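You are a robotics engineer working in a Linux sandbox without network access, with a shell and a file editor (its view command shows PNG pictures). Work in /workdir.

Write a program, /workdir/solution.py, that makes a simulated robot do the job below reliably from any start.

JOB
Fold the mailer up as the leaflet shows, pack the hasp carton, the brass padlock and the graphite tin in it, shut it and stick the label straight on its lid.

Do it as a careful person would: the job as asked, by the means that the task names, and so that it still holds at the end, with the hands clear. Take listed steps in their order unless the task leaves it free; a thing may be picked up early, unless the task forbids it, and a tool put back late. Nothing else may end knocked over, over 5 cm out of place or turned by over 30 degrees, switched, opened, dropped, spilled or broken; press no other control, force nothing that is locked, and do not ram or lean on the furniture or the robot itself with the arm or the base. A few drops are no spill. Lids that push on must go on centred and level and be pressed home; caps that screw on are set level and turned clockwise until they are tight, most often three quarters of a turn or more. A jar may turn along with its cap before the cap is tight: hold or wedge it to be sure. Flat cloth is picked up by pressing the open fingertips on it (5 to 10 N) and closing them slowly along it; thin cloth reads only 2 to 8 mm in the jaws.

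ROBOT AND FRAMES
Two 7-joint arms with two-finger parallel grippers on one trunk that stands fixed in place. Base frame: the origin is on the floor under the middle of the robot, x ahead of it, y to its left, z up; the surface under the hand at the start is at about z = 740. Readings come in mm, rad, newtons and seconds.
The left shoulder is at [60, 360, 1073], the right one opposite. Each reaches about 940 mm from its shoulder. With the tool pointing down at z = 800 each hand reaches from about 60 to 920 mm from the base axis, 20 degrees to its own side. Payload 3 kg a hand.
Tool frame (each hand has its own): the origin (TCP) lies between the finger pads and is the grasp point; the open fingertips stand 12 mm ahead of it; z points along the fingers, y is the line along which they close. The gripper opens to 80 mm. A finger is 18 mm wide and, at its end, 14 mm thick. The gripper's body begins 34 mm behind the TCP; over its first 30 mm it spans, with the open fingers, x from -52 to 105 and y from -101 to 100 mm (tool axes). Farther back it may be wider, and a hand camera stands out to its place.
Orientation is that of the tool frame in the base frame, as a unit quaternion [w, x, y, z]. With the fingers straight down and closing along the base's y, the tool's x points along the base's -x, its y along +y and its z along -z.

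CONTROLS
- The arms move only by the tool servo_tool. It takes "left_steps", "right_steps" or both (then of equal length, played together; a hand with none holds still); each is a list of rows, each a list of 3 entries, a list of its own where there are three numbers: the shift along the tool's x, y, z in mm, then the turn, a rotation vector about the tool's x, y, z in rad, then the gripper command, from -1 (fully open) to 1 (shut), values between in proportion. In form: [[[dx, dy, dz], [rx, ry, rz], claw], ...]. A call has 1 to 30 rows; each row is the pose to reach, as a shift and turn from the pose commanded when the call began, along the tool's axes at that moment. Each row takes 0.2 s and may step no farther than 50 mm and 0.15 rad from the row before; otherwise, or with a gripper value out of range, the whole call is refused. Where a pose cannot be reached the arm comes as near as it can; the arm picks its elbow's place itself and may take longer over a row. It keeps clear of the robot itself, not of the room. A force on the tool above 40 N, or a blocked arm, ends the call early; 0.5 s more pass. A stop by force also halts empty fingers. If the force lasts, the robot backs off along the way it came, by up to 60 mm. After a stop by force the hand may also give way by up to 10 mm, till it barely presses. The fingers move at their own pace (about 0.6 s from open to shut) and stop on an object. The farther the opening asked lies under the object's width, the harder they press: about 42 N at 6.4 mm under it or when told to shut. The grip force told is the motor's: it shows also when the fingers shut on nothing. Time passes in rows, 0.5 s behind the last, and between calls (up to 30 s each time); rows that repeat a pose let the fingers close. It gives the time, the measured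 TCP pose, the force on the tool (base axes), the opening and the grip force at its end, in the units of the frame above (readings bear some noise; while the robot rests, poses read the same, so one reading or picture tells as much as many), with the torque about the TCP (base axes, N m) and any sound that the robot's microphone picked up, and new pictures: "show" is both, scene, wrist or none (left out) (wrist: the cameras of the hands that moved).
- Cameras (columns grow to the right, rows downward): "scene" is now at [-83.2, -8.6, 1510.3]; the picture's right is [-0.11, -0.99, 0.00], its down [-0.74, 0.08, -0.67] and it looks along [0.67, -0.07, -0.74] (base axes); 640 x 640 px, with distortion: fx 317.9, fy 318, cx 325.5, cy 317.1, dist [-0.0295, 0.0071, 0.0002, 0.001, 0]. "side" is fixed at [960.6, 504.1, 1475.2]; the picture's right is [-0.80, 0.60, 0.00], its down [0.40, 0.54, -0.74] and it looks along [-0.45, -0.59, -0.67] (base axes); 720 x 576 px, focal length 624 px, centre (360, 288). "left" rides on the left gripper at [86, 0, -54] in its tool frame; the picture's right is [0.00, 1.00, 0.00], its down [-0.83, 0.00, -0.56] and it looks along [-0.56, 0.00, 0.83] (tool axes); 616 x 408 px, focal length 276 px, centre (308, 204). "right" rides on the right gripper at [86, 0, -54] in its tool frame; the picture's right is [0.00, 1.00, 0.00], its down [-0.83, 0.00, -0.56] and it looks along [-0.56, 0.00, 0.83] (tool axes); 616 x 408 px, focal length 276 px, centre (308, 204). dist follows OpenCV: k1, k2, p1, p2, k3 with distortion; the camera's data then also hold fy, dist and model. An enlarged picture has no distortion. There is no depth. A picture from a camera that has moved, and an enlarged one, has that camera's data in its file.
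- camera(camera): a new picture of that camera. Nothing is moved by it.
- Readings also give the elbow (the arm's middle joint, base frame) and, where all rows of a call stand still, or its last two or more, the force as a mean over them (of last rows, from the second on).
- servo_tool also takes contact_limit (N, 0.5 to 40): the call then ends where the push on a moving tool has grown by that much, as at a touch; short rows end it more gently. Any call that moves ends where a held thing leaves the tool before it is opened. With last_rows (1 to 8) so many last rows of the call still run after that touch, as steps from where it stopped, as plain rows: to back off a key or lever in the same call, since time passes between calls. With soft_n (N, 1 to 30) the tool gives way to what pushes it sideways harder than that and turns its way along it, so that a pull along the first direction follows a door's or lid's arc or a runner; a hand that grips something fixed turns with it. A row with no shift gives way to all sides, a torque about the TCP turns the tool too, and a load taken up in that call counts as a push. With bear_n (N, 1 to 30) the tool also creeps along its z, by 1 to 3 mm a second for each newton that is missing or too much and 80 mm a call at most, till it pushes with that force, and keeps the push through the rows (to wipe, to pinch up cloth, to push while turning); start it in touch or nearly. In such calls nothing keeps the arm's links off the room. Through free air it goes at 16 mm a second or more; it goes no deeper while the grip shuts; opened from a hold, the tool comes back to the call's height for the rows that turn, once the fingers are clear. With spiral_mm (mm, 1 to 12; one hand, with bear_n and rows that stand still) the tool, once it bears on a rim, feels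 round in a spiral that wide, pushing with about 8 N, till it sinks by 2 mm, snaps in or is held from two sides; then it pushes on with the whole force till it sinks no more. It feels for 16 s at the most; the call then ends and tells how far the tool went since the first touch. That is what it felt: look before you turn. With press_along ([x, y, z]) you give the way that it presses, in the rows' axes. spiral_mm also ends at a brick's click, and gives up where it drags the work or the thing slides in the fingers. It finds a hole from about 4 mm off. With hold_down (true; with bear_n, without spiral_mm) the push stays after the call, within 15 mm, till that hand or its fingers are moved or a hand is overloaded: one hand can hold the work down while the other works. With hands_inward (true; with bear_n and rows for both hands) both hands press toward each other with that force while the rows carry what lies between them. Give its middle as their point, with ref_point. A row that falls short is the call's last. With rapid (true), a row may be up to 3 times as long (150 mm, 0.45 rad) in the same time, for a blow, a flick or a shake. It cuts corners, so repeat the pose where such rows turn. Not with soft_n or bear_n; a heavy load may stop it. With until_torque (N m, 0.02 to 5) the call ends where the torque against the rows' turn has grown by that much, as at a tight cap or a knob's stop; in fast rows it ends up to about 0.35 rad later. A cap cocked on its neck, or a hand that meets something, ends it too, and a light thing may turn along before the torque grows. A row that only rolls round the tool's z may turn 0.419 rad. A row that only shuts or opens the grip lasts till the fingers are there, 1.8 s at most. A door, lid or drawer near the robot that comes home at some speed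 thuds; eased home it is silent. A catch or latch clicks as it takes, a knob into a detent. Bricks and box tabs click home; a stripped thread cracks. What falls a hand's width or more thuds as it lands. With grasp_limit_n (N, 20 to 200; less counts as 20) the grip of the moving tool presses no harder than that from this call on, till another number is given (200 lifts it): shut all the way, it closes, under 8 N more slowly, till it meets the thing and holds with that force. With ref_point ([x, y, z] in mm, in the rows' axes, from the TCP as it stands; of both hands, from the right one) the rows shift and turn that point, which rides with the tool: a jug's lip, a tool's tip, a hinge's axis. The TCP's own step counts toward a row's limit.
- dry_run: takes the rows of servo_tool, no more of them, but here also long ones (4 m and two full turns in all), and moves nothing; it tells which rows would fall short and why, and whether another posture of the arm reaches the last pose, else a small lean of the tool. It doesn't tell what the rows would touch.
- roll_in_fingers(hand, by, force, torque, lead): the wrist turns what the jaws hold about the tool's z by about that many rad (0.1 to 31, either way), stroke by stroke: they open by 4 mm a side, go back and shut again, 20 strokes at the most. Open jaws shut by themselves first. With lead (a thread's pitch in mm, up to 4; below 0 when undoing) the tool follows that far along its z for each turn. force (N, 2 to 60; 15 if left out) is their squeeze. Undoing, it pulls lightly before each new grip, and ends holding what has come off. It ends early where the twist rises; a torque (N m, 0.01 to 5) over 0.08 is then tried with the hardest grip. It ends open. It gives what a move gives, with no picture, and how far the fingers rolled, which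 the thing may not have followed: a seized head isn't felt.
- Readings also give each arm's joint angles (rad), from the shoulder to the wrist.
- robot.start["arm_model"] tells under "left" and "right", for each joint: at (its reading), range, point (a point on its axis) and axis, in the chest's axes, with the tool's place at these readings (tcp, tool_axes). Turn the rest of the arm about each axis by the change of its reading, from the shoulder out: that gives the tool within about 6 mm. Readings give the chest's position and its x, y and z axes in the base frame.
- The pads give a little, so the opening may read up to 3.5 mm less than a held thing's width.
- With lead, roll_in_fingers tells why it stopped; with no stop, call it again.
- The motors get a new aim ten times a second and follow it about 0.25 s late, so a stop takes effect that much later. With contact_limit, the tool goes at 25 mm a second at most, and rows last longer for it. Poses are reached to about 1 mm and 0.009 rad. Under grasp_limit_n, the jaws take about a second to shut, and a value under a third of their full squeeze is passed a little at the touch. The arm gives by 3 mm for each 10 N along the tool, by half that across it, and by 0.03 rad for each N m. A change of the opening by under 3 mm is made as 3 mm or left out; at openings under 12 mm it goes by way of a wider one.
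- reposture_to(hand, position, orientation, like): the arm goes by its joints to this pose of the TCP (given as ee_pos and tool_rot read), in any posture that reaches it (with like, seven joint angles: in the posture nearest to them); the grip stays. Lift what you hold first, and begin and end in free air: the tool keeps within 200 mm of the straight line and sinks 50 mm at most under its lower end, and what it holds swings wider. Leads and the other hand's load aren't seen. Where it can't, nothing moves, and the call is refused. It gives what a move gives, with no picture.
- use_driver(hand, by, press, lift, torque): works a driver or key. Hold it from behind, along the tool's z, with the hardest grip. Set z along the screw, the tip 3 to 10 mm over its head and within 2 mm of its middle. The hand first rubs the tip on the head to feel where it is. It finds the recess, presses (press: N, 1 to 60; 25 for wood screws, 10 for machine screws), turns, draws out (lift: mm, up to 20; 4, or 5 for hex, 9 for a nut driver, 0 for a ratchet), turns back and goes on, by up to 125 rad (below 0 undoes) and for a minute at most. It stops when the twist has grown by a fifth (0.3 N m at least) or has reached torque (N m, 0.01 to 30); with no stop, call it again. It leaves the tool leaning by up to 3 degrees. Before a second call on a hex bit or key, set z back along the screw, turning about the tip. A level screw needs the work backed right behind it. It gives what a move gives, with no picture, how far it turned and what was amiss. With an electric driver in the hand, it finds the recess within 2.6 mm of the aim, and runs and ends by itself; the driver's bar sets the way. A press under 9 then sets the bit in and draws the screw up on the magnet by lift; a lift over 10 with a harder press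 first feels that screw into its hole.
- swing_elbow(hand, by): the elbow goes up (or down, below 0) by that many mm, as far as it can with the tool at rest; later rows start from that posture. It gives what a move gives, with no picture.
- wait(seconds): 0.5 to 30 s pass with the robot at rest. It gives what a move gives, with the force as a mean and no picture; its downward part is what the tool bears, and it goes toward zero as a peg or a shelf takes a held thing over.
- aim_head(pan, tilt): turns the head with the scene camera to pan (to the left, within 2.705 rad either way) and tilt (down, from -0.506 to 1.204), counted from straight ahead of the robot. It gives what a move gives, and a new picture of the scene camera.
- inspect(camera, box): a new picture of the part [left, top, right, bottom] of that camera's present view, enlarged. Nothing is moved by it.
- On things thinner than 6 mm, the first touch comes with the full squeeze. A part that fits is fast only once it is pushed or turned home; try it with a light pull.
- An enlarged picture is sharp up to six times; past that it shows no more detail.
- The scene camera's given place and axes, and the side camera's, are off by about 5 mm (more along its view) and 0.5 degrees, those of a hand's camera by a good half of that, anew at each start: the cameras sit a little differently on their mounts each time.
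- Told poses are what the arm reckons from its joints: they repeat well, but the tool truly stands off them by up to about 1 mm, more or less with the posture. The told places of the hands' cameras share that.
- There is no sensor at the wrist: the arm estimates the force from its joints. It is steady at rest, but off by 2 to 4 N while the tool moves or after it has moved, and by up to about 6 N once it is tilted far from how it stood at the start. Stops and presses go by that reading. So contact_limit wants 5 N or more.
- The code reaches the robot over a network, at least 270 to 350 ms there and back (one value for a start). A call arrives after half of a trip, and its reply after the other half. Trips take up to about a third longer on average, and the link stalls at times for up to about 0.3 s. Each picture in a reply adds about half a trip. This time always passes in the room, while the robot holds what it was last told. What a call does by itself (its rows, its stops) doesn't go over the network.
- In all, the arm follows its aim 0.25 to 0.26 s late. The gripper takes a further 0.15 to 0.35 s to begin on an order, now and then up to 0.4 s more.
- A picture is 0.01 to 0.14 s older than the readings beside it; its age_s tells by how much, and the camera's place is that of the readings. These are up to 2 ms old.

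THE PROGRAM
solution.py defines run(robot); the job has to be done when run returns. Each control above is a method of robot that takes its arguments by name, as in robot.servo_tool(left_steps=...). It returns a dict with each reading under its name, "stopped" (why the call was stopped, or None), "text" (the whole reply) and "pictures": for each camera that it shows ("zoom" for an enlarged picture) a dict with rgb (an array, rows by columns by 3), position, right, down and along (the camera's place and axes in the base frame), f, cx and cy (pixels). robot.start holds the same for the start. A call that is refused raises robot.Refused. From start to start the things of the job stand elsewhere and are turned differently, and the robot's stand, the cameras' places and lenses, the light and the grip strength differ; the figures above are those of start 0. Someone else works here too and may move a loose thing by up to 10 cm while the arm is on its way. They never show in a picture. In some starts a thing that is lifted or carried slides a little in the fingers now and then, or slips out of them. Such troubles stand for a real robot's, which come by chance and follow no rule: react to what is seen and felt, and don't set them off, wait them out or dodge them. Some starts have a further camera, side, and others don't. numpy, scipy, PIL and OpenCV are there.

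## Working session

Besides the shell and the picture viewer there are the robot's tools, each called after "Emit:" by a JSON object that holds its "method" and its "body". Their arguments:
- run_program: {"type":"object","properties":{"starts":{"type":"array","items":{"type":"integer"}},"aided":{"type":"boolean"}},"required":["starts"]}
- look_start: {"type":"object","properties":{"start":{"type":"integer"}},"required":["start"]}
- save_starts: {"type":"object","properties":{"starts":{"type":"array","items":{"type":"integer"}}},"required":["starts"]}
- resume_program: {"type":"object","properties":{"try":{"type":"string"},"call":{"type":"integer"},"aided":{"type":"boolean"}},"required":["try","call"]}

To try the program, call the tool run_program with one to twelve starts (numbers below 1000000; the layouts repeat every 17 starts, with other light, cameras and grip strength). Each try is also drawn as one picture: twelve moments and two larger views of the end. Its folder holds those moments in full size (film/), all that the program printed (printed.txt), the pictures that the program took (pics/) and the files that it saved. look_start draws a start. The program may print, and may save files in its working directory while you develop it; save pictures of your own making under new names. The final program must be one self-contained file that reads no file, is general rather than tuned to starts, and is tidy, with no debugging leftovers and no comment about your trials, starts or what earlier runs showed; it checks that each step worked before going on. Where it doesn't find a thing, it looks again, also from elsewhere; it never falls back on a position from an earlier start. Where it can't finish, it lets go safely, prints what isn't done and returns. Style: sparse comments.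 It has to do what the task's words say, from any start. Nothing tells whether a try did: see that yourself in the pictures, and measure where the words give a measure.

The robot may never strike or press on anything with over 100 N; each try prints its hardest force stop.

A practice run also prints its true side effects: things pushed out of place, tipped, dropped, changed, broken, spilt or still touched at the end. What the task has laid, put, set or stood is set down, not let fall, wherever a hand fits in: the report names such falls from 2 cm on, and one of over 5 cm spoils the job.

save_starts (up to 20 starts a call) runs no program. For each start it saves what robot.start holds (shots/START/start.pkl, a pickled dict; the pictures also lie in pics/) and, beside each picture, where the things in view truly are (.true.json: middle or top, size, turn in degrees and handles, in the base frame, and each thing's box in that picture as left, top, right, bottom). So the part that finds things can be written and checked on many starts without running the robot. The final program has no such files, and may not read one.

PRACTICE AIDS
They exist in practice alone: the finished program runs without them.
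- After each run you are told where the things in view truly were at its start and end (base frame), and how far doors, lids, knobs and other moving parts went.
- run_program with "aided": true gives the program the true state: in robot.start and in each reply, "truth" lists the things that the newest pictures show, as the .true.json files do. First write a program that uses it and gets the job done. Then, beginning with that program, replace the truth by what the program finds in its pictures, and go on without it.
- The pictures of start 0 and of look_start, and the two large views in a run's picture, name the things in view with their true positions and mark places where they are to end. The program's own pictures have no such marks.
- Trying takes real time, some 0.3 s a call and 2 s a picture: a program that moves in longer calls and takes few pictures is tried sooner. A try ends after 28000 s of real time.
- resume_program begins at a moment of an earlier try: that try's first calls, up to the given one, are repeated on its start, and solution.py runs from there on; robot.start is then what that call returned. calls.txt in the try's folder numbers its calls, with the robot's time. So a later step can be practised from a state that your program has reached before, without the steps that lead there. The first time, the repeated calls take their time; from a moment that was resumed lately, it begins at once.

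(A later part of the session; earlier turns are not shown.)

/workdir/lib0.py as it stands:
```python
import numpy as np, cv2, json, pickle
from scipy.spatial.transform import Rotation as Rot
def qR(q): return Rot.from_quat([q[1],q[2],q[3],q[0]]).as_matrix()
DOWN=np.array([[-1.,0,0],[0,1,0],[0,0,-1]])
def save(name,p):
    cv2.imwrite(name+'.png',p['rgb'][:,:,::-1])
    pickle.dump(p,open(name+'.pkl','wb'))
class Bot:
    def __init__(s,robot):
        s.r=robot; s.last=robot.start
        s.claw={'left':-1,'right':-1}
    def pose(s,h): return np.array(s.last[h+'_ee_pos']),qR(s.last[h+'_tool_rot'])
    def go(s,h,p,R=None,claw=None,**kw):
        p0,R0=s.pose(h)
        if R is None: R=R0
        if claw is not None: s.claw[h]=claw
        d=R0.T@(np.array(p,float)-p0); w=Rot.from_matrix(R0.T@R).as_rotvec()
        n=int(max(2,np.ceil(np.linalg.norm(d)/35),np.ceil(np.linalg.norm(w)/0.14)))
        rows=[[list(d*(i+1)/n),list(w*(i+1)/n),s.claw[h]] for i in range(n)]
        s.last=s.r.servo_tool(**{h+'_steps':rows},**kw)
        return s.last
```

View /workdir/tmp/a.png

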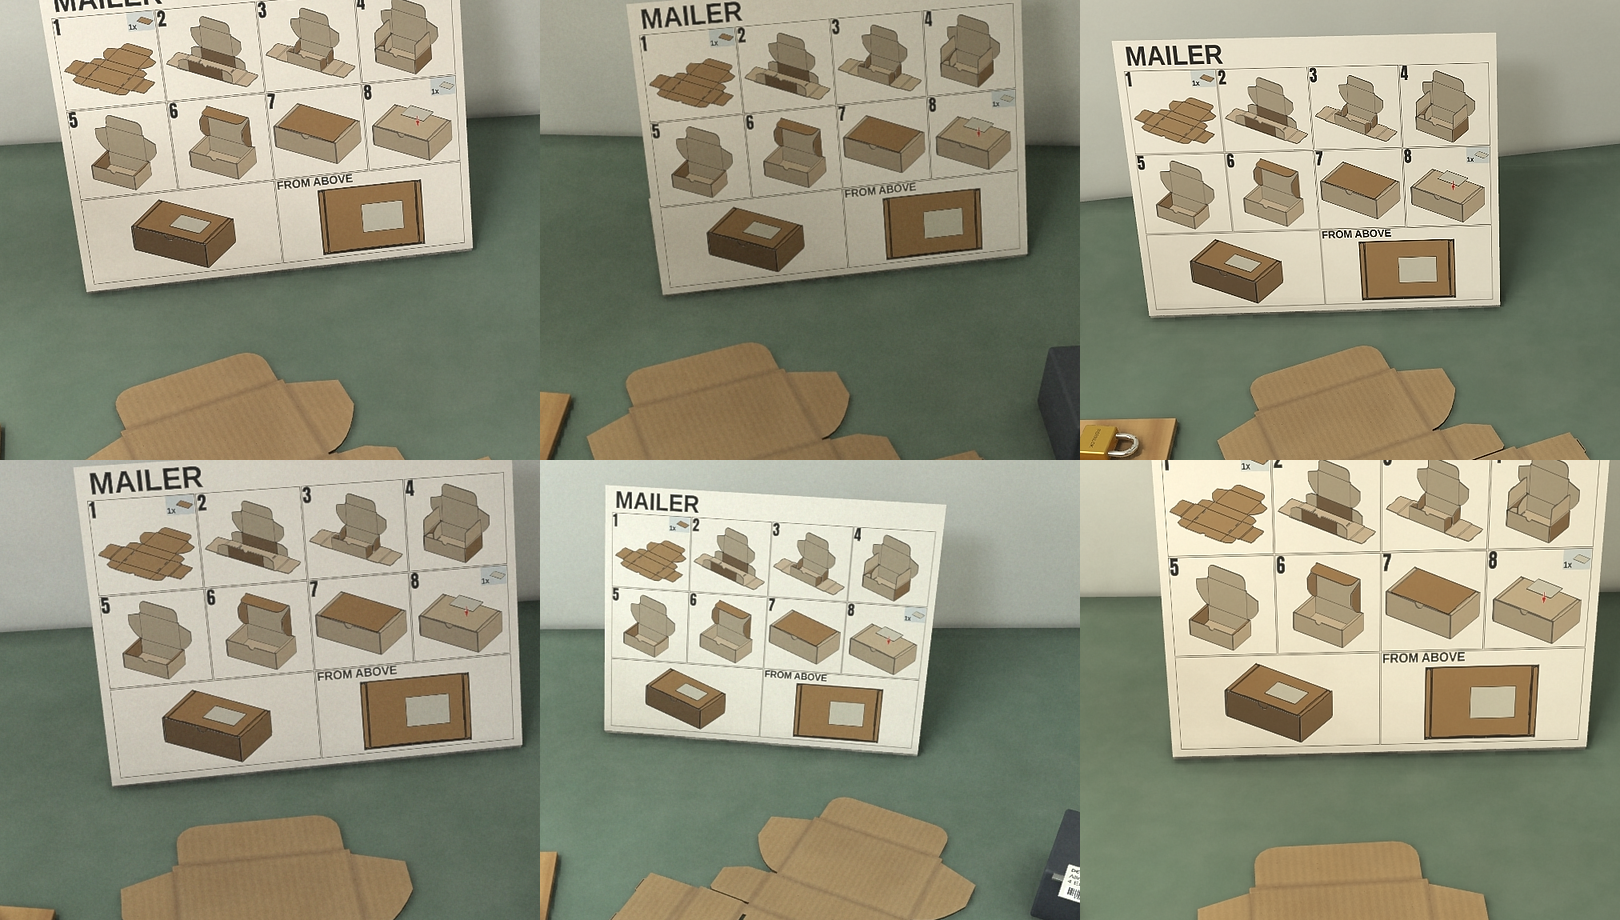

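View /workdir/tmp/b.png

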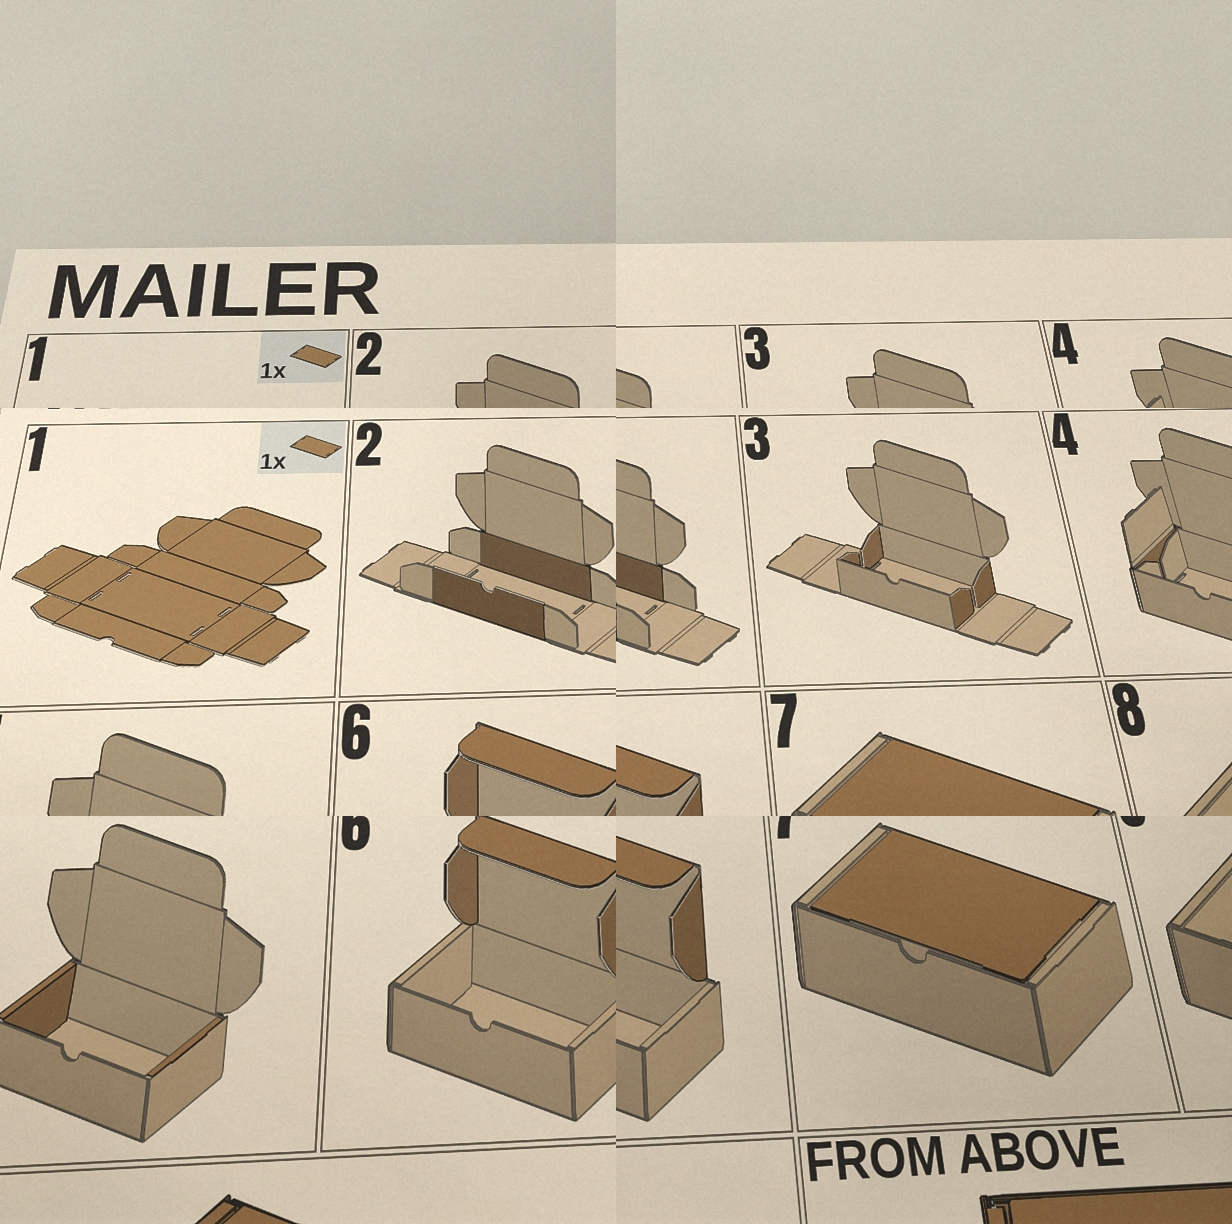

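```bash
cd /workdir; cat lib0.py > solution.py; cat >> solution.py <<'EOF'
def run(robot):
    b=Bot(robot)
    T={t['name']:t for t in robot.start['truth']}
    m=np.array(T['mailer']['centre'])
    r=b.go('left',[450,500,1050])
    R=Rot.from_rotvec([0,0.595,0]).as_matrix()@DOWN
    r=b.go('right',[m[0]+100,m[1],1000],R,show='wrist'); save('w0',r['pictures']['right'])
    print(r['pictures']['right']['position'],r['pictures']['right']['along'])
    k=0
    for y0 in (0,90,180):
        for x0 in (80,200,320):
            r=robot.inspect(camera='right',box=[x0,y0,x0+200,y0+132]); save(f'wz{k}',r['pictures']['zoom']); k+=1
            for t in r['truth']: T[t['name']]=t
    json.dump(T,open('T.json','w'))
    r=b.go('right',[450,-400,1000],DOWN)
    r=b.go('right',[450,-400,1000],Rot.from_rotvec([0,0,0]).as_matrix()@DOWN,claw=1)
    r=robot.inspect(camera='right',box=[200,250,416,408]); save('fing',r['pictures']['zoom'])
    r=b.go('right',[450,-200,850],show='both')
    r=robot.camera(camera='side'); save('side',r['pictures']['side'])
    r=robot.inspect(camera='side',box=[230,100,480,300]); save('sidez',r['pictures']['zoom'])
    r=robot.inspect(camera='scene',box=[300,220,460,380]); save('scenez',r['pictures']['zoom'])
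EOF
```

```text
(no output)
```

Emit:
{"method": "run_program", "body": {"starts": [3], "aided": true}}

```text
start 3: the program ran to its end; ended at 19 s after 18 calls; force stops 0; side effects: none; picture: runs/004_start3/film.png
truly, at the start (base frame, mm): mailer middle [504.0, -64.0, 741.0], turned -89.0 degrees; hasp carton middle [578.0, 211.0, 757.0], turned -99.0 degrees; mailer inside top [508.0, -64.0, 743.0], turned -89.0 degrees; brass padlock middle [510.0, 227.0, 757.0], turned -18.0 degrees; graphite tin middle [648.0, 196.0, 757.0], turned -102.0 degrees; label middle [571.0, -422.0, 816.0], turned -58.0 degrees; order board middle [578.0, 211.0, 744.0], turned -102.0 degrees; mailer right back ear middle [591.0, -177.0, 741.0], turned to 0.0 degrees (shut 90.0, open 0.0); mailer right lid wing middle [677.0, -163.0, 741.0], turned to 0.0 degrees (shut 90.0, open 0.0); mailer left inner wall middle [500.0, 122.0, 741.0], turned to 0.0 degrees (shut 90.0, open 0.0); label feeder middle [620.0, -391.0, 777.0], turned -58.0 degrees; mailer left back ear middle [586.0, 53.0, 741.0], turned to 0.0 degrees (shut 90.0, open 0.0); mailer left lid wing middle [672.0, 43.0, 741.0], turned to 0.0 degrees (shut 90.0, open 0.0); mailer left wall top middle [501.0, 91.0, 741.0], turned to 0.0 degrees (shut 90.0, open 0.0); mailer right wall top middle [508.0, -219.0, 741.0], turned to 0.0 degrees (shut 90.0, open 0.0); mailer right inner wall middle [509.0, -251.0, 741.0], turned to 0.0 degrees (shut 90.0, open 0.0)
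truly, at the end (base frame, mm): mailer middle [504.0, -64.0, 741.0], turned -89.0 degrees; hasp carton middle [578.0, 211.0, 757.0], turned -99.0 degrees; mailer inside top [508.0, -64.0, 743.0], turned -89.0 degrees; brass padlock middle [510.0, 227.0, 757.0], turned -18.0 degrees; graphite tin middle [648.0, 196.0, 757.0], turned -102.0 degrees; label middle [571.0, -422.0, 816.0], turned -58.0 degrees; mailer right front ear middle [423.0, -181.0, 741.0], turned to -0.0 degrees (shut 90.0, open 0.0); mailer right outer wall middle [507.0, -187.0, 741.0], turned to -0.0 degrees (shut 90.0, open 0.0); mailer right wall top middle [508.0, -219.0, 741.0], turned to 0.0 degrees (shut 90.0, open 0.0); mailer right inner wall middle [509.0, -251.0, 741.0], turned to 0.0 degrees (shut 90.0, open 0.0); mailer front wall middle [419.0, -66.0, 741.0], turned to 0.0 degrees (shut 90.0, open 0.0); mailer right back ear middle [591.0, -177.0, 741.0], turned to 0.0 degrees (shut 90.0, open 0.0); mailer back wall middle [590.0, -62.0, 741.0], turned to -0.0 degrees (shut 90.0, open 0.0); mailer right lid wing middle [677.0, -163.0, 741.0], turned to 0.0 degrees (shut 90.0, open 0.0); label feeder middle [620.0, -391.0, 777.0], turned -58.0 degrees; mailer left front ear middle [417.0, 48.0, 741.0], turned to -0.0 degrees (shut 90.0, open 0.0)
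truly, parts that move: mailer right back ear turns from 90 (shut) to 0 (open) degrees: 0 at the start, 0 to 0 on the way, 0 at the end; mailer right lid wing turns from 90 (shut) to 0 (open) degrees: 0 at the start, 0 to 0 on the way, 0 at the end; mailer left inner wall turns from 90 (shut) to 0 (open) degrees: 0 at the start, 0 to 0 on the way, 0 at the end; mailer left back ear turns from 90 (shut) to 0 (open) degrees: 0 at the start, 0 to 0 on the way, 0 at the end; mailer left lid wing turns from 90 (shut) to 0 (open) degrees: 0 at the start, 0 to 0 on the way, 0 at the end; mailer left wall top turns from 90 (shut) to 0 (open) degrees: 0 at the start, 0 to 0 on the way, 0 at the end; mailer right wall top turns from 90 (shut) to 0 (open) degrees: 0 at the start, 0 to 0 on the way, 0 at the end; mailer right inner wall turns from 90 (shut) to 0 (open) degrees: 0 at the start, 0 to 0 on the way, 0 at the end
[ 562.6  -63.4 1093.5] [ 0.0031 -0.0029 -1.    ]
```

```bash
cd /workdir; cat > tmp/rect.py <<'EOF'
import pickle,cv2,numpy as np,json,glob
d='runs/004_start3/'
T=json.load(open(d+'T.json'))
c=np.array([504.4,-64.0]); a=np.radians(-89+90)
ex=np.array([np.cos(a),np.sin(a)]); ey=np.array([-np.sin(a),np.cos(a)])
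S=3
us=np.arange(290,-130,-1/S); vs=np.arange(230,-230,-1/S)
U,V=np.meshgrid(us,vs,indexing='ij')
P=np.dstack([c[0]+U*ex[0]+V*ey[0],c[1]+U*ex[1]+V*ey[1],U*0+743])
acc=np.zeros(U.shape+(3,)); W=np.zeros(U.shape)
for k in range(9):
    p=pickle.load(open(d+f'wz{k}.pkl','rb'))
    D=P-p['position']; z=D@p['along']
    x=(p['cx']+p['f']*(D@p['right'])/z-0.5).astype('f4'); y=(p['cy']+p['f']*(D@p['down'])/z-0.5).astype('f4')
    h,w=p['rgb'].shape[:2]
    m=np.clip(np.minimum(np.minimum(x,w-1-x),np.minimum(y,h-1-y)),0,50)
    acc+=cv2.remap(p['rgb'],x,y,cv2.INTER_LINEAR)*m[...,None]; W+=m
im=(acc/np.maximum(W,1e-6)[...,None]).astype('u1')[:,:,::-1].copy()
cv2.imwrite('tmp/blank_raw.png',im)
for u in range(-120,290,20):
    y=int((290-u)*S); cv2.line(im,(0,y),(12,y),(0,0,255)); cv2.putText(im,str(u),(14,y+4),0,0.4,(255,255,255))
for v in range(-220,230,20):
    x=int((230-v)*S); cv2.line(im,(x,0),(x,12),(0,0,255)); cv2.putText(im,str(v),(x-12,24),0,0.4,(255,255,255))
cv2.imwrite('tmp/a.png',im)
# average pivots over all starts in the mailer frame
from collections import defaultdict
A=defaultdict(list)
for i in range(17):
    T={}
    for f in glob.glob(f'shots/{i}/pics/*.true.json'):
        for t in json.load(open(f))['things']: T[t['name']]=t
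    m=T['mailer']; a=np.radians(m['yaw']+90); R=np.array([[np.cos(a),np.sin(a)],[-np.sin(a),np.cos(a)]])
    for n,t in T.items():
        if 'pivot' in t:
            A[n].append(np.r_[R@(np.array(t['pivot'][:2])-m['centre'][:2]),R@(np.array(t['centre'][:2])-m['centre'][:2])])
for n in sorted(A): print(n,len(A[n]),np.mean(A[n],0).round(1))
EOF
python3 tmp/rect.py; python3 -c "
import cv2,numpy as np
d='runs/004_start3/'
a=cv2.imread(d+'fing.png');b=cv2.imread(d+'sidez.png');c=cv2.imread(d+'scenez.png')
f=lambda i:cv2.resize(i,(int(i.shape[1]*450/i.shape[0]),450))
cv2.imwrite('tmp/b.png',np.hstack([f(a),f(b),f(c)]))"
```

```text
mailer back wall 13 [56.5 -0.  85.5 -0. ]
mailer front wall 6 [-56.3   0.1 -85.1   0.2]
mailer left back ear 3 [ 86.2  89.8  84.1 114.8]
mailer left front ear 2 [-85.9  90.  -83.5 115.1]
mailer left inner wall 10 [  0.3 158.1   0.3 186.5]
mailer left lid wing 3 [167.6  82.  170.2 103.2]
mailer left outer wall 4 [  0.4  93.3   0.3 122.5]
mailer left wall top 5 [  0.4 151.    0.5 154.8]
mailer lid 7 [114.4  -0.3 169.4  -0.3]
mailer right back ear 15 [  86.2  -89.8   84.2 -114.7]
mailer right front ear 15 [ -86.1  -89.9  -84.  -114.8]
mailer right inner wall 15 [ 1.000e-01 -1.582e+02  4.000e-01 -1.867e+02]
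mailer right lid wing 13 [ 167.8  -81.9  170.4 -103.1]
mailer right outer wall 16 [  -0.   -93.4    0.  -122.5]
mailer right wall top 16 [   0.  -151.3    0.3 -155. ]
mailer tuck flap 3 [ 2.238e+02 -2.000e-01  2.495e+02 -4.000e-01]
```

View /workdir/tmp/a.png

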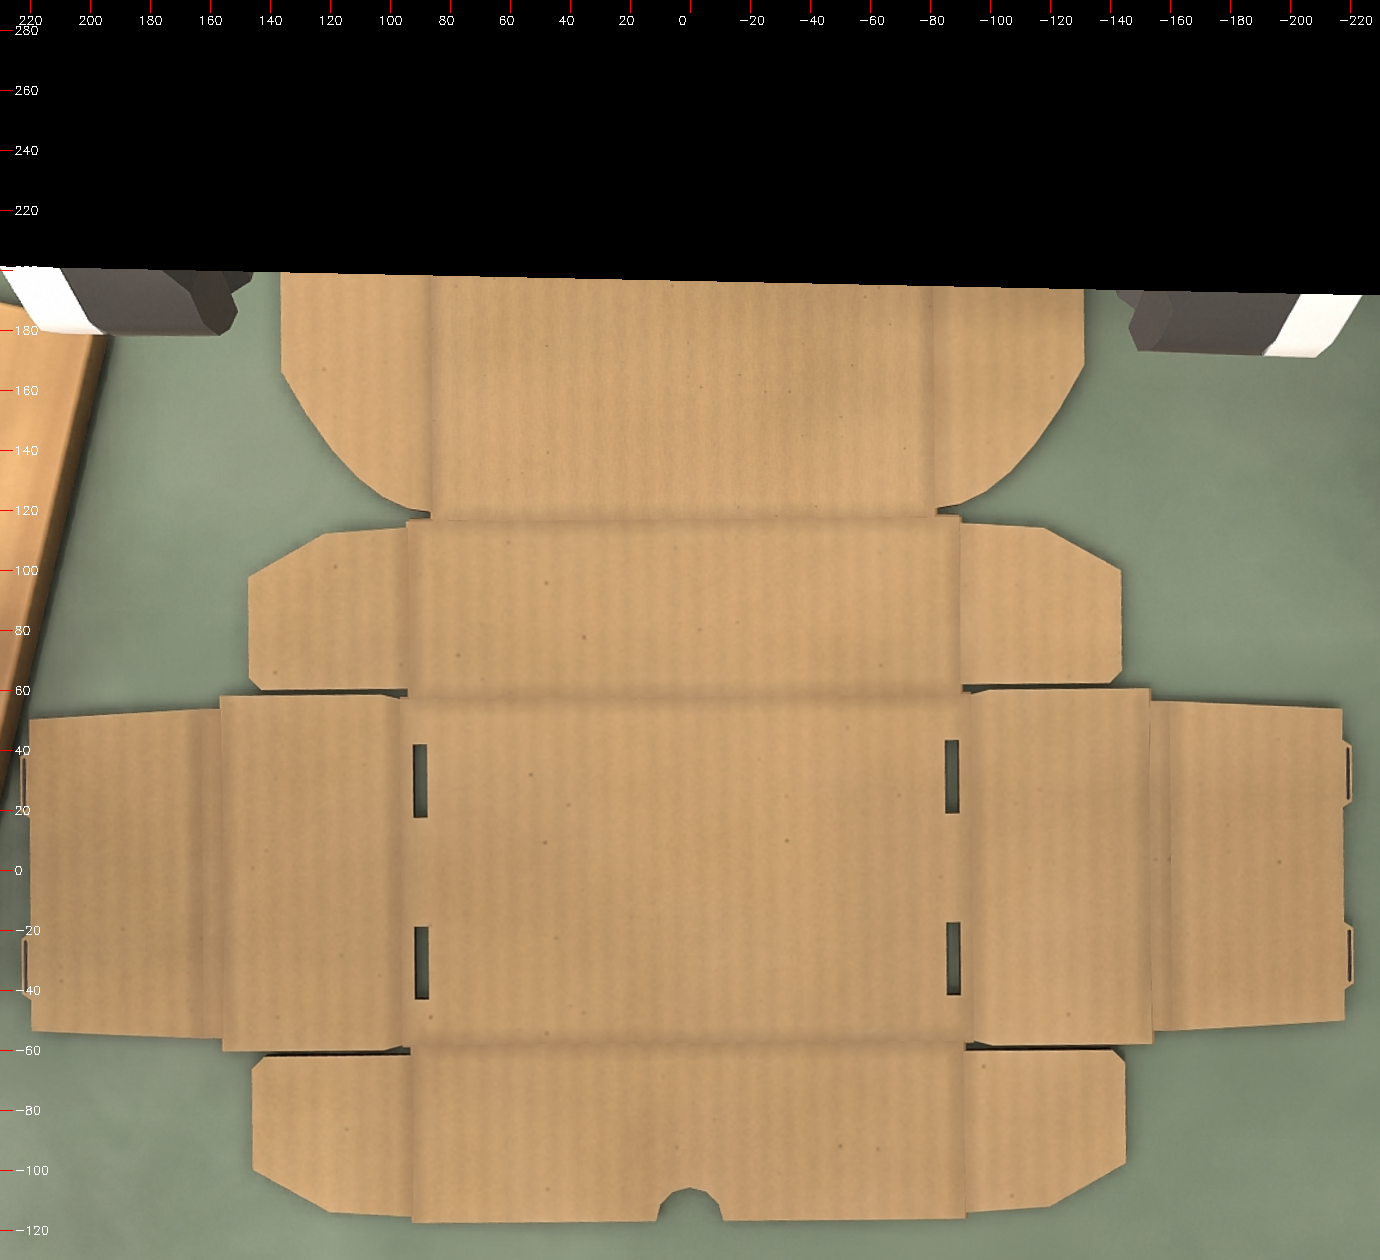

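View /workdir/tmp/b.png

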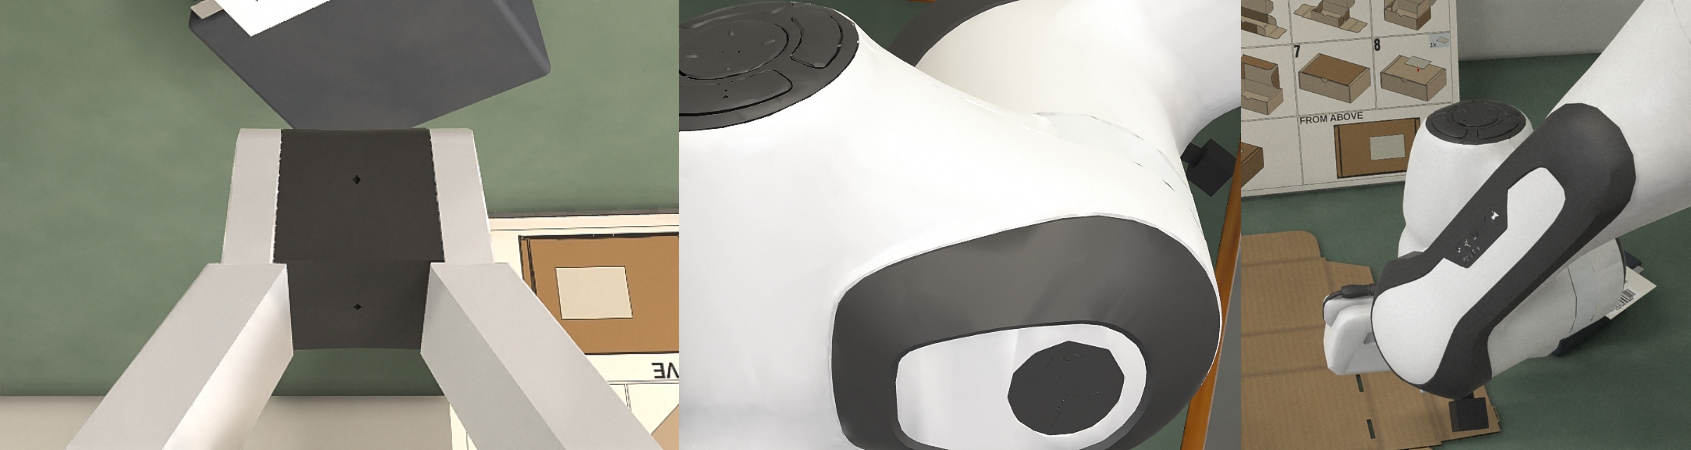

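```bash
cd /workdir; pip list 2>/dev/null | head -30; which gcc g++ cc clang
cat > lib0.py <<'EOF'
import numpy as np, cv2, json, pickle
from scipy.spatial.transform import Rotation as Rot
def qR(q): return Rot.from_quat([q[1],q[2],q[3],q[0]]).as_matrix()
def rv(v): return Rot.from_rotvec(v).as_matrix()
def rx(d): return rv([np.radians(d),0,0])
def ry(d): return rv([0,np.radians(d),0])
def rz(d): return rv([0,0,np.radians(d)])
DOWN=np.array([[-1.,0,0],[0,1,0],[0,0,-1]])
HANDS=('left','right')
np.set_printoptions(precision=1,suppress=True,linewidth=200)
def save(name,p):
    cv2.imwrite(name+'.png',p['rgb'][:,:,::-1])
    pickle.dump(p,open(name+'.pkl','wb'))
def proj(p,P):
    d=np.array(P,float)-p['position']; z=d@p['along']
    return np.stack([p['cx']+p['f']*(d@p['right'])/z,p['cy']+p['f']*(d@p['down'])/z],-1)
class Bot:
    def __init__(s,robot):
        s.r=robot; s.last=robot.start; s.T={}; s.n=0
        s.cmd={h:s.pose(h) for h in HANDS}
        s.gap={h:(80. if s.last[h+'_gripper_width']>78 else 0.) for h in HANDS}
        s.note(s.last)
    def note(s,r):
        for t in r.get('truth') or []: s.T[t['name']]=t
        if 'left_ee_pos' in r: s.last=r
        return r
    def call(s,name,**kw):
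        s.n+=1
        return s.note(getattr(s.r,name)(**kw))
    def pose(s,h): return np.array(s.last[h+'_ee_pos']),qR(s.last[h+'_tool_rot'])
    def force(s,h): return np.array(s.last[h+'_ft_force'])
    def rows(s,h,way,step,turn):
        p0,R0=s.cmd[h]; g=s.gap[h]; out=[]
        for w in way:
            p=p0 if w[0] is None else np.array(w[0],float)
            R=R0 if len(w)<2 or w[1] is None else w[1]
            if len(w)>2 and w[2] is not None: g=w[2]
            d=Rot.from_matrix(R0.T@R).as_rotvec()
            n=int(max(1,np.ceil(np.linalg.norm(p-p0)/step-1e-6),np.ceil(np.linalg.norm(d)/turn)))
            out+=[(p0+(p-p0)*(i+1)/n,R0@rv(d*(i+1)/n),g) for i in range(n)]
            p0,R0=p,R
        return out
    def move(s,left=None,right=None,step=35,turn=0.13,**kw):
        plan={h:s.rows(h,w,step,turn) for h,w in zip(HANDS,(left,right)) if w}
        n=max(len(v) for v in plan.values())
        for v in plan.values(): v+=[v[-1]]*(n-len(v))
        for i in range(0,n,30):
            a={}
            for h,v in plan.items():
                p0,R0=s.cmd[h]
                a[h+'_steps']=[[(R0.T@(p-p0)).tolist(),Rot.from_matrix(R0.T@R).as_rotvec().tolist(),float(np.clip(1-g/40,-1,1))] for p,R,g in v[i:i+30]]
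            r=s.call('servo_tool',**a,**kw)
            for h,v in plan.items():
                p,R,g=v[i:i+30][-1]; s.cmd[h]=(p,R); s.gap[h]=g
                if r['stopped'] or 'bear_n' in kw or 'soft_n' in kw: s.cmd[h]=s.pose(h)
            if r['stopped']:
                print('  stopped:',r['stopped']); break
        return r
    def go(s,h,p=None,R=None,g=None,**kw): return s.move(**{h:[(p,R,g)]},**kw)
    def err(s,h):
        p,R=s.pose(h); return p-s.cmd[h][0],np.degrees(Rot.from_matrix(R@s.cmd[h][1].T).as_rotvec())
    def zoom(s,cam,P,half,name):
        if cam not in s.__dict__.setdefault('cams',{}) or cam in HANDS:
            s.cams[cam]=s.r.start['pictures'][cam] if cam in s.r.start.get('pictures',{}) and cam not in HANDS else s.call('camera',camera=cam)['pictures'][cam]
        p=s.cams[cam]; c=proj(p,P); H,W=p['rgb'].shape[:2]
        k=half*p['f']/((np.array(P)-p['position'])@p['along'])
        box=[int(max(0,c[0]-k*W/H)),int(max(0,c[1]-k)),int(min(W,c[0]+k*W/H)),int(min(H,c[1]+k))]
        z=s.call('inspect',camera=cam,box=box)['pictures']['zoom']; z['pose']={h:s.pose(h) for h in HANDS}; save(name,z); return z
EOF
cat > solution.py <<'EOF'
import sys; sys.path.insert(0,'/workdir')
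from lib0 import *
def run(robot):
    b=Bot(robot)
    b.go('right',[450,-450,1050]); print(b.err('right'))
    cam=robot.start['pictures']['side']['position']; print(cam)
    P=np.array([560,-50,950.])
    d=cam-P; d/=np.linalg.norm(d)
    z=np.array([0,0,-1.]); z-=d*(z@d); z/=np.linalg.norm(z)
    b.go('left',[450,500,1050]); print(b.err('left'))
    for k,(y,g) in enumerate([(d,0),(np.cross(z,d),0),(np.cross(z,d),80)]):
        R=np.column_stack([np.cross(y,z),y,z])
        b.go('right',P,R,g); print(b.err('right')); b.call('wait',seconds=1)
        b.zoom('side',P-z*50,130,f'h{k}')
        b.zoom('side',P-z*15,45,f'f{k}')
    print(b.last['text']); print([t['name'] for t in b.last['truth']])
EOF
```

```text
which: no gcc in (/usr/local/sbin:/usr/local/bin:/usr/sbin:/usr/bin:/sbin:/bin)
which: no g++ in (/usr/local/sbin:/usr/local/bin:/usr/sbin:/usr/bin:/sbin:/bin)
which: no cc in (/usr/local/sbin:/usr/local/bin:/usr/sbin:/usr/bin:/sbin:/bin)
which: no clang in (/usr/local/sbin:/usr/local/bin:/usr/sbin:/usr/bin:/sbin:/bin)
```

Emit:
{"method": "run_program", "body": {"starts": [0], "aided": true}}

```text
start 0: the program ran to its end; ended at 22 s after 14 calls; force stops 0; side effects: none; picture: runs/005_start0/film.png
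truly, at the start (base frame, mm): mailer middle [459.0, -24.0, 741.0], turned -71.0 degrees; hasp carton middle [544.0, 293.0, 757.0], turned -84.0 degrees; mailer inside top [462.0, -23.0, 743.0], turned -71.0 degrees; brass padlock middle [475.0, 290.0, 757.0], turned -3.0 degrees; graphite tin middle [616.0, 297.0, 757.0], turned -87.0 degrees; label middle [560.0, -371.0, 816.0], turned -105.0 degrees; mailer right back ear middle [576.0, -105.0, 741.0], turned to 0.0 degrees (shut 90.0, open 0.0); mailer right lid wing middle [653.0, -66.0, 741.0], turned to 0.0 degrees (shut 90.0, open 0.0); order board middle [544.0, 293.0, 744.0], turned -87.0 degrees; mailer right wall top middle [509.0, -170.0, 741.0], turned to 0.0 degrees (shut 90.0, open 0.0); mailer right outer wall middle [499.0, -140.0, 741.0], turned to -0.0 degrees (shut 90.0, open 0.0); mailer right inner wall middle [519.0, -200.0, 741.0], turned to 0.0 degrees (shut 90.0, open 0.0); mailer back wall middle [540.0, 4.0, 741.0], turned to -0.0 degrees (shut 90.0, open 0.0); mailer lid middle [619.0, 31.0, 741.0], turned to -0.0 degrees (shut 90.0, open 0.0); mailer right front ear middle [416.0, -160.0, 741.0], turned to -0.0 degrees (shut 90.0, open 0.0); mailer tuck flap middle [695.0, 57.0, 741.0], turned to -0.0 degrees (shut 90.0, open 0.0)
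truly, at the end (base frame, mm): mailer middle [459.0, -24.0, 741.0], turned -71.0 degrees; hasp carton middle [544.0, 293.0, 757.0], turned -84.0 degrees; mailer inside top [462.0, -23.0, 743.0], turned -71.0 degrees; brass padlock middle [475.0, 290.0, 757.0], turned -3.0 degrees; graphite tin middle [616.0, 297.0, 757.0], turned -87.0 degrees; label middle [560.0, -371.0, 816.0], turned -105.0 degrees; mailer right back ear middle [576.0, -105.0, 741.0], turned to 0.0 degrees (shut 90.0, open 0.0); mailer back wall middle [540.0, 4.0, 741.0], turned to -0.0 degrees (shut 90.0, open 0.0); mailer right lid wing middle [653.0, -66.0, 741.0], turned to 0.0 degrees (shut 90.0, open 0.0); mailer lid middle [619.0, 31.0, 741.0], turned to -0.0 degrees (shut 90.0, open 0.0); mailer right outer wall middle [499.0, -140.0, 741.0], turned to -0.0 degrees (shut 90.0, open 0.0); mailer right wall top middle [509.0, -170.0, 741.0], turned to 0.0 degrees (shut 90.0, open 0.0); mailer right inner wall middle [519.0, -200.0, 741.0], turned to 0.0 degrees (shut 90.0, open 0.0); mailer tuck flap middle [695.0, 57.0, 741.0], turned to -0.0 degrees (shut 90.0, open 0.0); mailer left back ear middle [501.0, 112.0, 741.0], turned to 0.0 degrees (shut 90.0, open 0.0); mailer right front ear middle [416.0, -160.0, 741.0], turned to -0.0 degrees (shut 90.0, open 0.0)
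truly, parts that move: mailer right back ear turns from 90 (shut) to 0 (open) degrees: 0 at the start, 0 to 0 on the way, 0 at the end; mailer right lid wing turns from 90 (shut) to 0 (open) degrees: 0 at the start, 0 to 0 on the way, 0 at the end; mailer right wall top turns from 90 (shut) to 0 (open) degrees: 0 at the start, 0 to 0 on the way, 0 at the end; mailer right outer wall turns from 90 (shut) to 0 (open) degrees: -0 at the start, -0 to -0 on the way, -0 at the end; mailer right inner wall turns from 90 (shut) to 0 (open) degrees: 0 at the start, 0 to 0 on the way, 0 at the end; mailer back wall turns from 90 (shut) to 0 (open) degrees: -0 at the start, -0 to -0 on the way, -0 at the end; mailer lid turns from 90 (shut) to 0 (open) degrees: -0 at the start, -0 to -0 on the way, -0 at the end; mailer right front ear turns from 90 (shut) to 0 (open) degrees: -0 at the start, -0 to -0 on the way, -0 at the end
(array([-0.5, -0.4, -0.4]), array([ 0.2, -0.1,  0. ]))
[ 960.6  504.1 1475.2]
(array([-0.5,  0.4, -0.1]), array([-0.1, -0.1, -0.1]))
(array([-0.3,  0.1, -0.1]), array([-0.2,  0.3,  0. ]))
(array([-0.3,  0.1,  0. ]), array([-0.1, -0.1, -0.1]))
(array([-0.2,  0.1,  0. ]), array([-0.1, -0.1,  0.1]))
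t: 21.2
left_ee_pos: [449.6, 500.0, 1049.7]
left_tool_rot: [0.0, 0.0, 1.0, 0.0]
left_ft_force: [0.6, 0.1, -0.2]
left_mean force: [0.44, 0.16, -0.32]
left_wrist_torque: [-0.08, 0.07, 0.09]
left_gripper_width: 80.1
left_grip_force: 0.1
left_joint angles: [-0.176, -0.386, -0.162, 2.529, -0.073, 0.995, -0.286]
left_elbow: [14.9, 365.1, 1396.0]
right_ee_pos: [559.8, -49.9, 950.0]
right_tool_rot: [-0.145, 0.843, 0.432, 0.287]
right_ft_force: [-0.1, 0.2, -0.7]
right_mean force: [-0.02, 0.17, -0.82]
right_wrist_torque: [-0.12, 0.02, -0.09]
right_gripper_width: 80.1
right_grip_force: 0.2
right_joint angles: [0.543, 0.19, 0.094, 2.286, 1.365, 0.173, 1.518]
right_elbow: [175.9, -280.9, 1368.0]
chest position: [0.2, 0.1, 1073.1]
chest axes: [[1.0, 0.0, 0.0], [0.0, 1.0, 0.0], [0.0, 0.0, 1.0]]
head pan, tilt: [-0.106, 0.836]
['mailer', 'hasp carton', 'mailer inside', 'brass padlock', 'graphite tin', 'label', 'mailer right back ear', 'mailer back wall', 'mailer right lid wing', 'mailer lid', 'mailer right outer wall', 'mailer right wall top', 'mailer right inner wall', 'mailer tuck flap', 'mailer left back ear', 'mailer right front ear']
```

```bash
cd /workdir; cat > tmp/hand.py <<'EOF'
import sys; sys.path.insert(0,'/workdir')
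from lib0 import *
d='runs/005_start0/'
out=[]
for pre,S,half,zc,st in (('h',2,130,-50,20),('f',6,130/3,-15,5)):
  row=[]
  for k in range(3):
    p=pickle.load(open(d+f'{pre}{k}.pkl','rb')); P,R=p['pose']['right']
    a=R[:,0] if k==0 else R[:,1]
    A,Z=np.meshgrid(np.arange(520)/S-half,np.arange(520)/S-half+zc)
    q=proj(p,P+A[...,None]*a+Z[...,None]*R[:,2]).astype('f4')
    im=cv2.remap(p['rgb'],q[...,0],q[...,1],cv2.INTER_LINEAR)[:,:,::-1].copy()
    for t in range(-200,200,st):
        x=int((t+half)*S); y=int((t+half-zc)*S)
        for t2 in range(-200,200,st): cv2.circle(im,(x,int((t2+half-zc)*S)),1,(0,0,255),-1)
        if t%(2*st)==0: cv2.putText(im,str(t),(x-8,12),0,0.35,(255,0,0)); cv2.putText(im,str(t),(0,y+3),0,0.35,(255,0,0))
    row.append(im)
  out.append(np.hstack(row))
cv2.imwrite('tmp/a.png',np.vstack(out))
EOF
python3 tmp/hand.py
```

```text
(no output)
```

View /workdir/tmp/a.png

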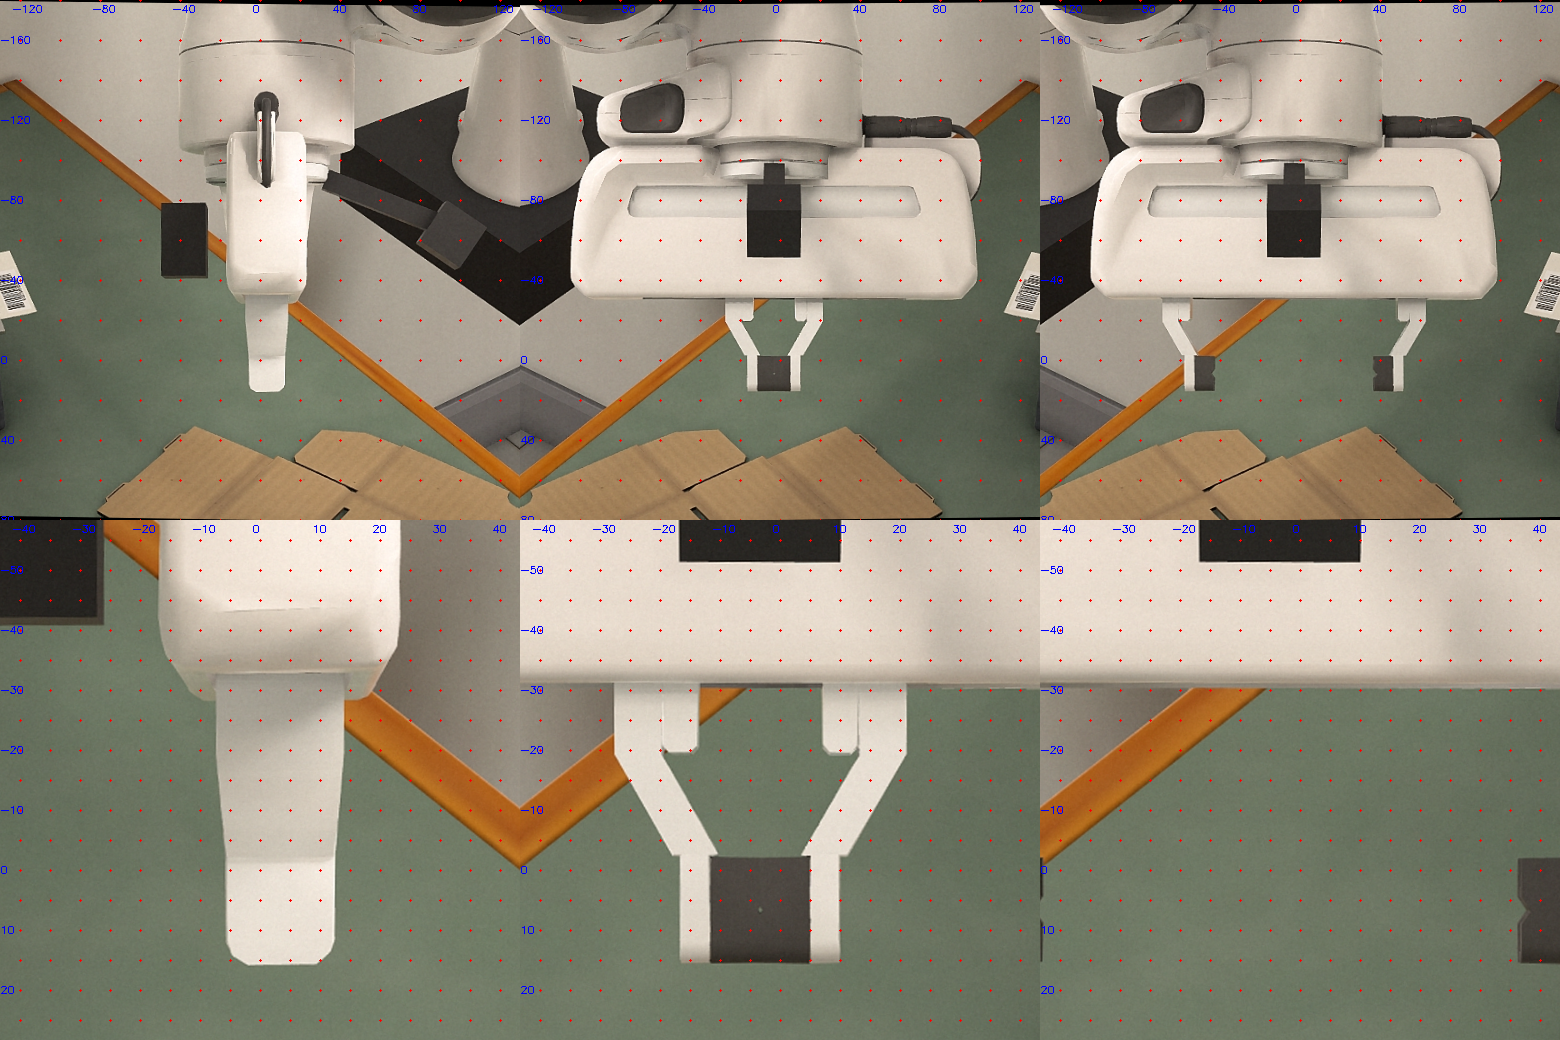

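```bash
cd /workdir
cat >> lib0.py <<'EOF'
def tool(cam,lean=0,to=0):
    """camera side points to azimuth cam; the hand leans by lean degrees towards azimuth to"""
    a=np.radians(to)
    return rv(np.radians(lean)*np.array([-np.sin(a),np.cos(a),0]))@rz(cam-180)@DOWN
class Frame:
    def __init__(s,c,yaw): s.c=np.array([c[0],c[1],740.]); s.yaw=yaw; s.R=rz(yaw)
    def p(s,q): return s.c+s.R@np.array(q,float)
    def inv(s,p): return s.R.T@(np.array(p,float)-s.c)
    def at(s,q,R,off=(0,0,12),g=None):
        R=s.R@R; return (s.p(q)-R@np.array(off,float),R,g)
def tframe(b):
    m=b.T['mailer']; return Frame(m['centre'],m['yaw']+90)
def short(n): return ''.join(w[0] for w in n.split()[1:]).upper()
def state(b,tag=''):
    T={t['name']:t for t in b.last.get('truth') or []}
    m=T.get('mailer',{})
    print(f"[{b.n}] {tag}",m.get('centre'),m.get('yaw'),m.get('tilt'),' '.join(f"{short(n)}={t['now']:.0f}" for n,t in sorted(T.items()) if 'now' in t),'FL',b.force('left'),'FR',b.force('right'),[l for l in b.last['text'].split('\n') if 'sound' in l or 'heard' in l] or '')
EOF
cat > solution.py <<'EOF'
import sys; sys.path.insert(0,'/workdir')
from lib0 import *
def run(robot):
    b=Bot(robot); F=tframe(b)
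    RR=tool(-90,12,-90); RL=tool(90,4,180)
    b.move(right=[F.at([20,-65,120],RR,g=0),F.at([20,-65,8],RR)],left=[F.at([-122,200,150],RL,g=80)])
    r=b.go('right',bear_n=12,hold_down=True) if 0 else b.move(right=[(None,)]*6,bear_n=12,hold_down=True)
    state(b,'hold'); print(F.inv(b.pose('right')[0]))
    y=(F.R@RL)[:,1]@F.R[:,0]; sg=-np.sign(y); off=(0,sg*40,12)
    b.move(left=[F.at([-122,50,100],RL,off),F.at([-122,50,8],RL,off)]); state(b,'over'); print(b.err('left'))
    for z in (3,2,1,0):
        b.move(left=[F.at([-122,50,z],RL,off)]); state(b,f'z{z}'); print(b.err('left'))
    b.call('camera',camera='left'); state(b)
    for u in (-116,-115,-114,-113,-112):
        b.move(left=[F.at([u,50,0.8],RL,off)]); state(b,f'u{u}'); print(b.err('left'))
    for a in (3,6,10,15,20,30):
        t=np.radians(a)
        b.move(left=[F.at([-56.5-55.5*np.cos(t),50,0.8+55.5*np.sin(t)],RL,off)]); state(b,f'a{a}')
    b.call('camera',camera='left'); state(b)
    b.move(left=[F.at([-125,50,20],RL,off)]); state(b,'rel')
    b.call('camera',camera='left'); state(b)
    b.zoom('side',F.p([-50,0,30]),150,'s0'); state(b)
EOF
```

```text
(no output)
```

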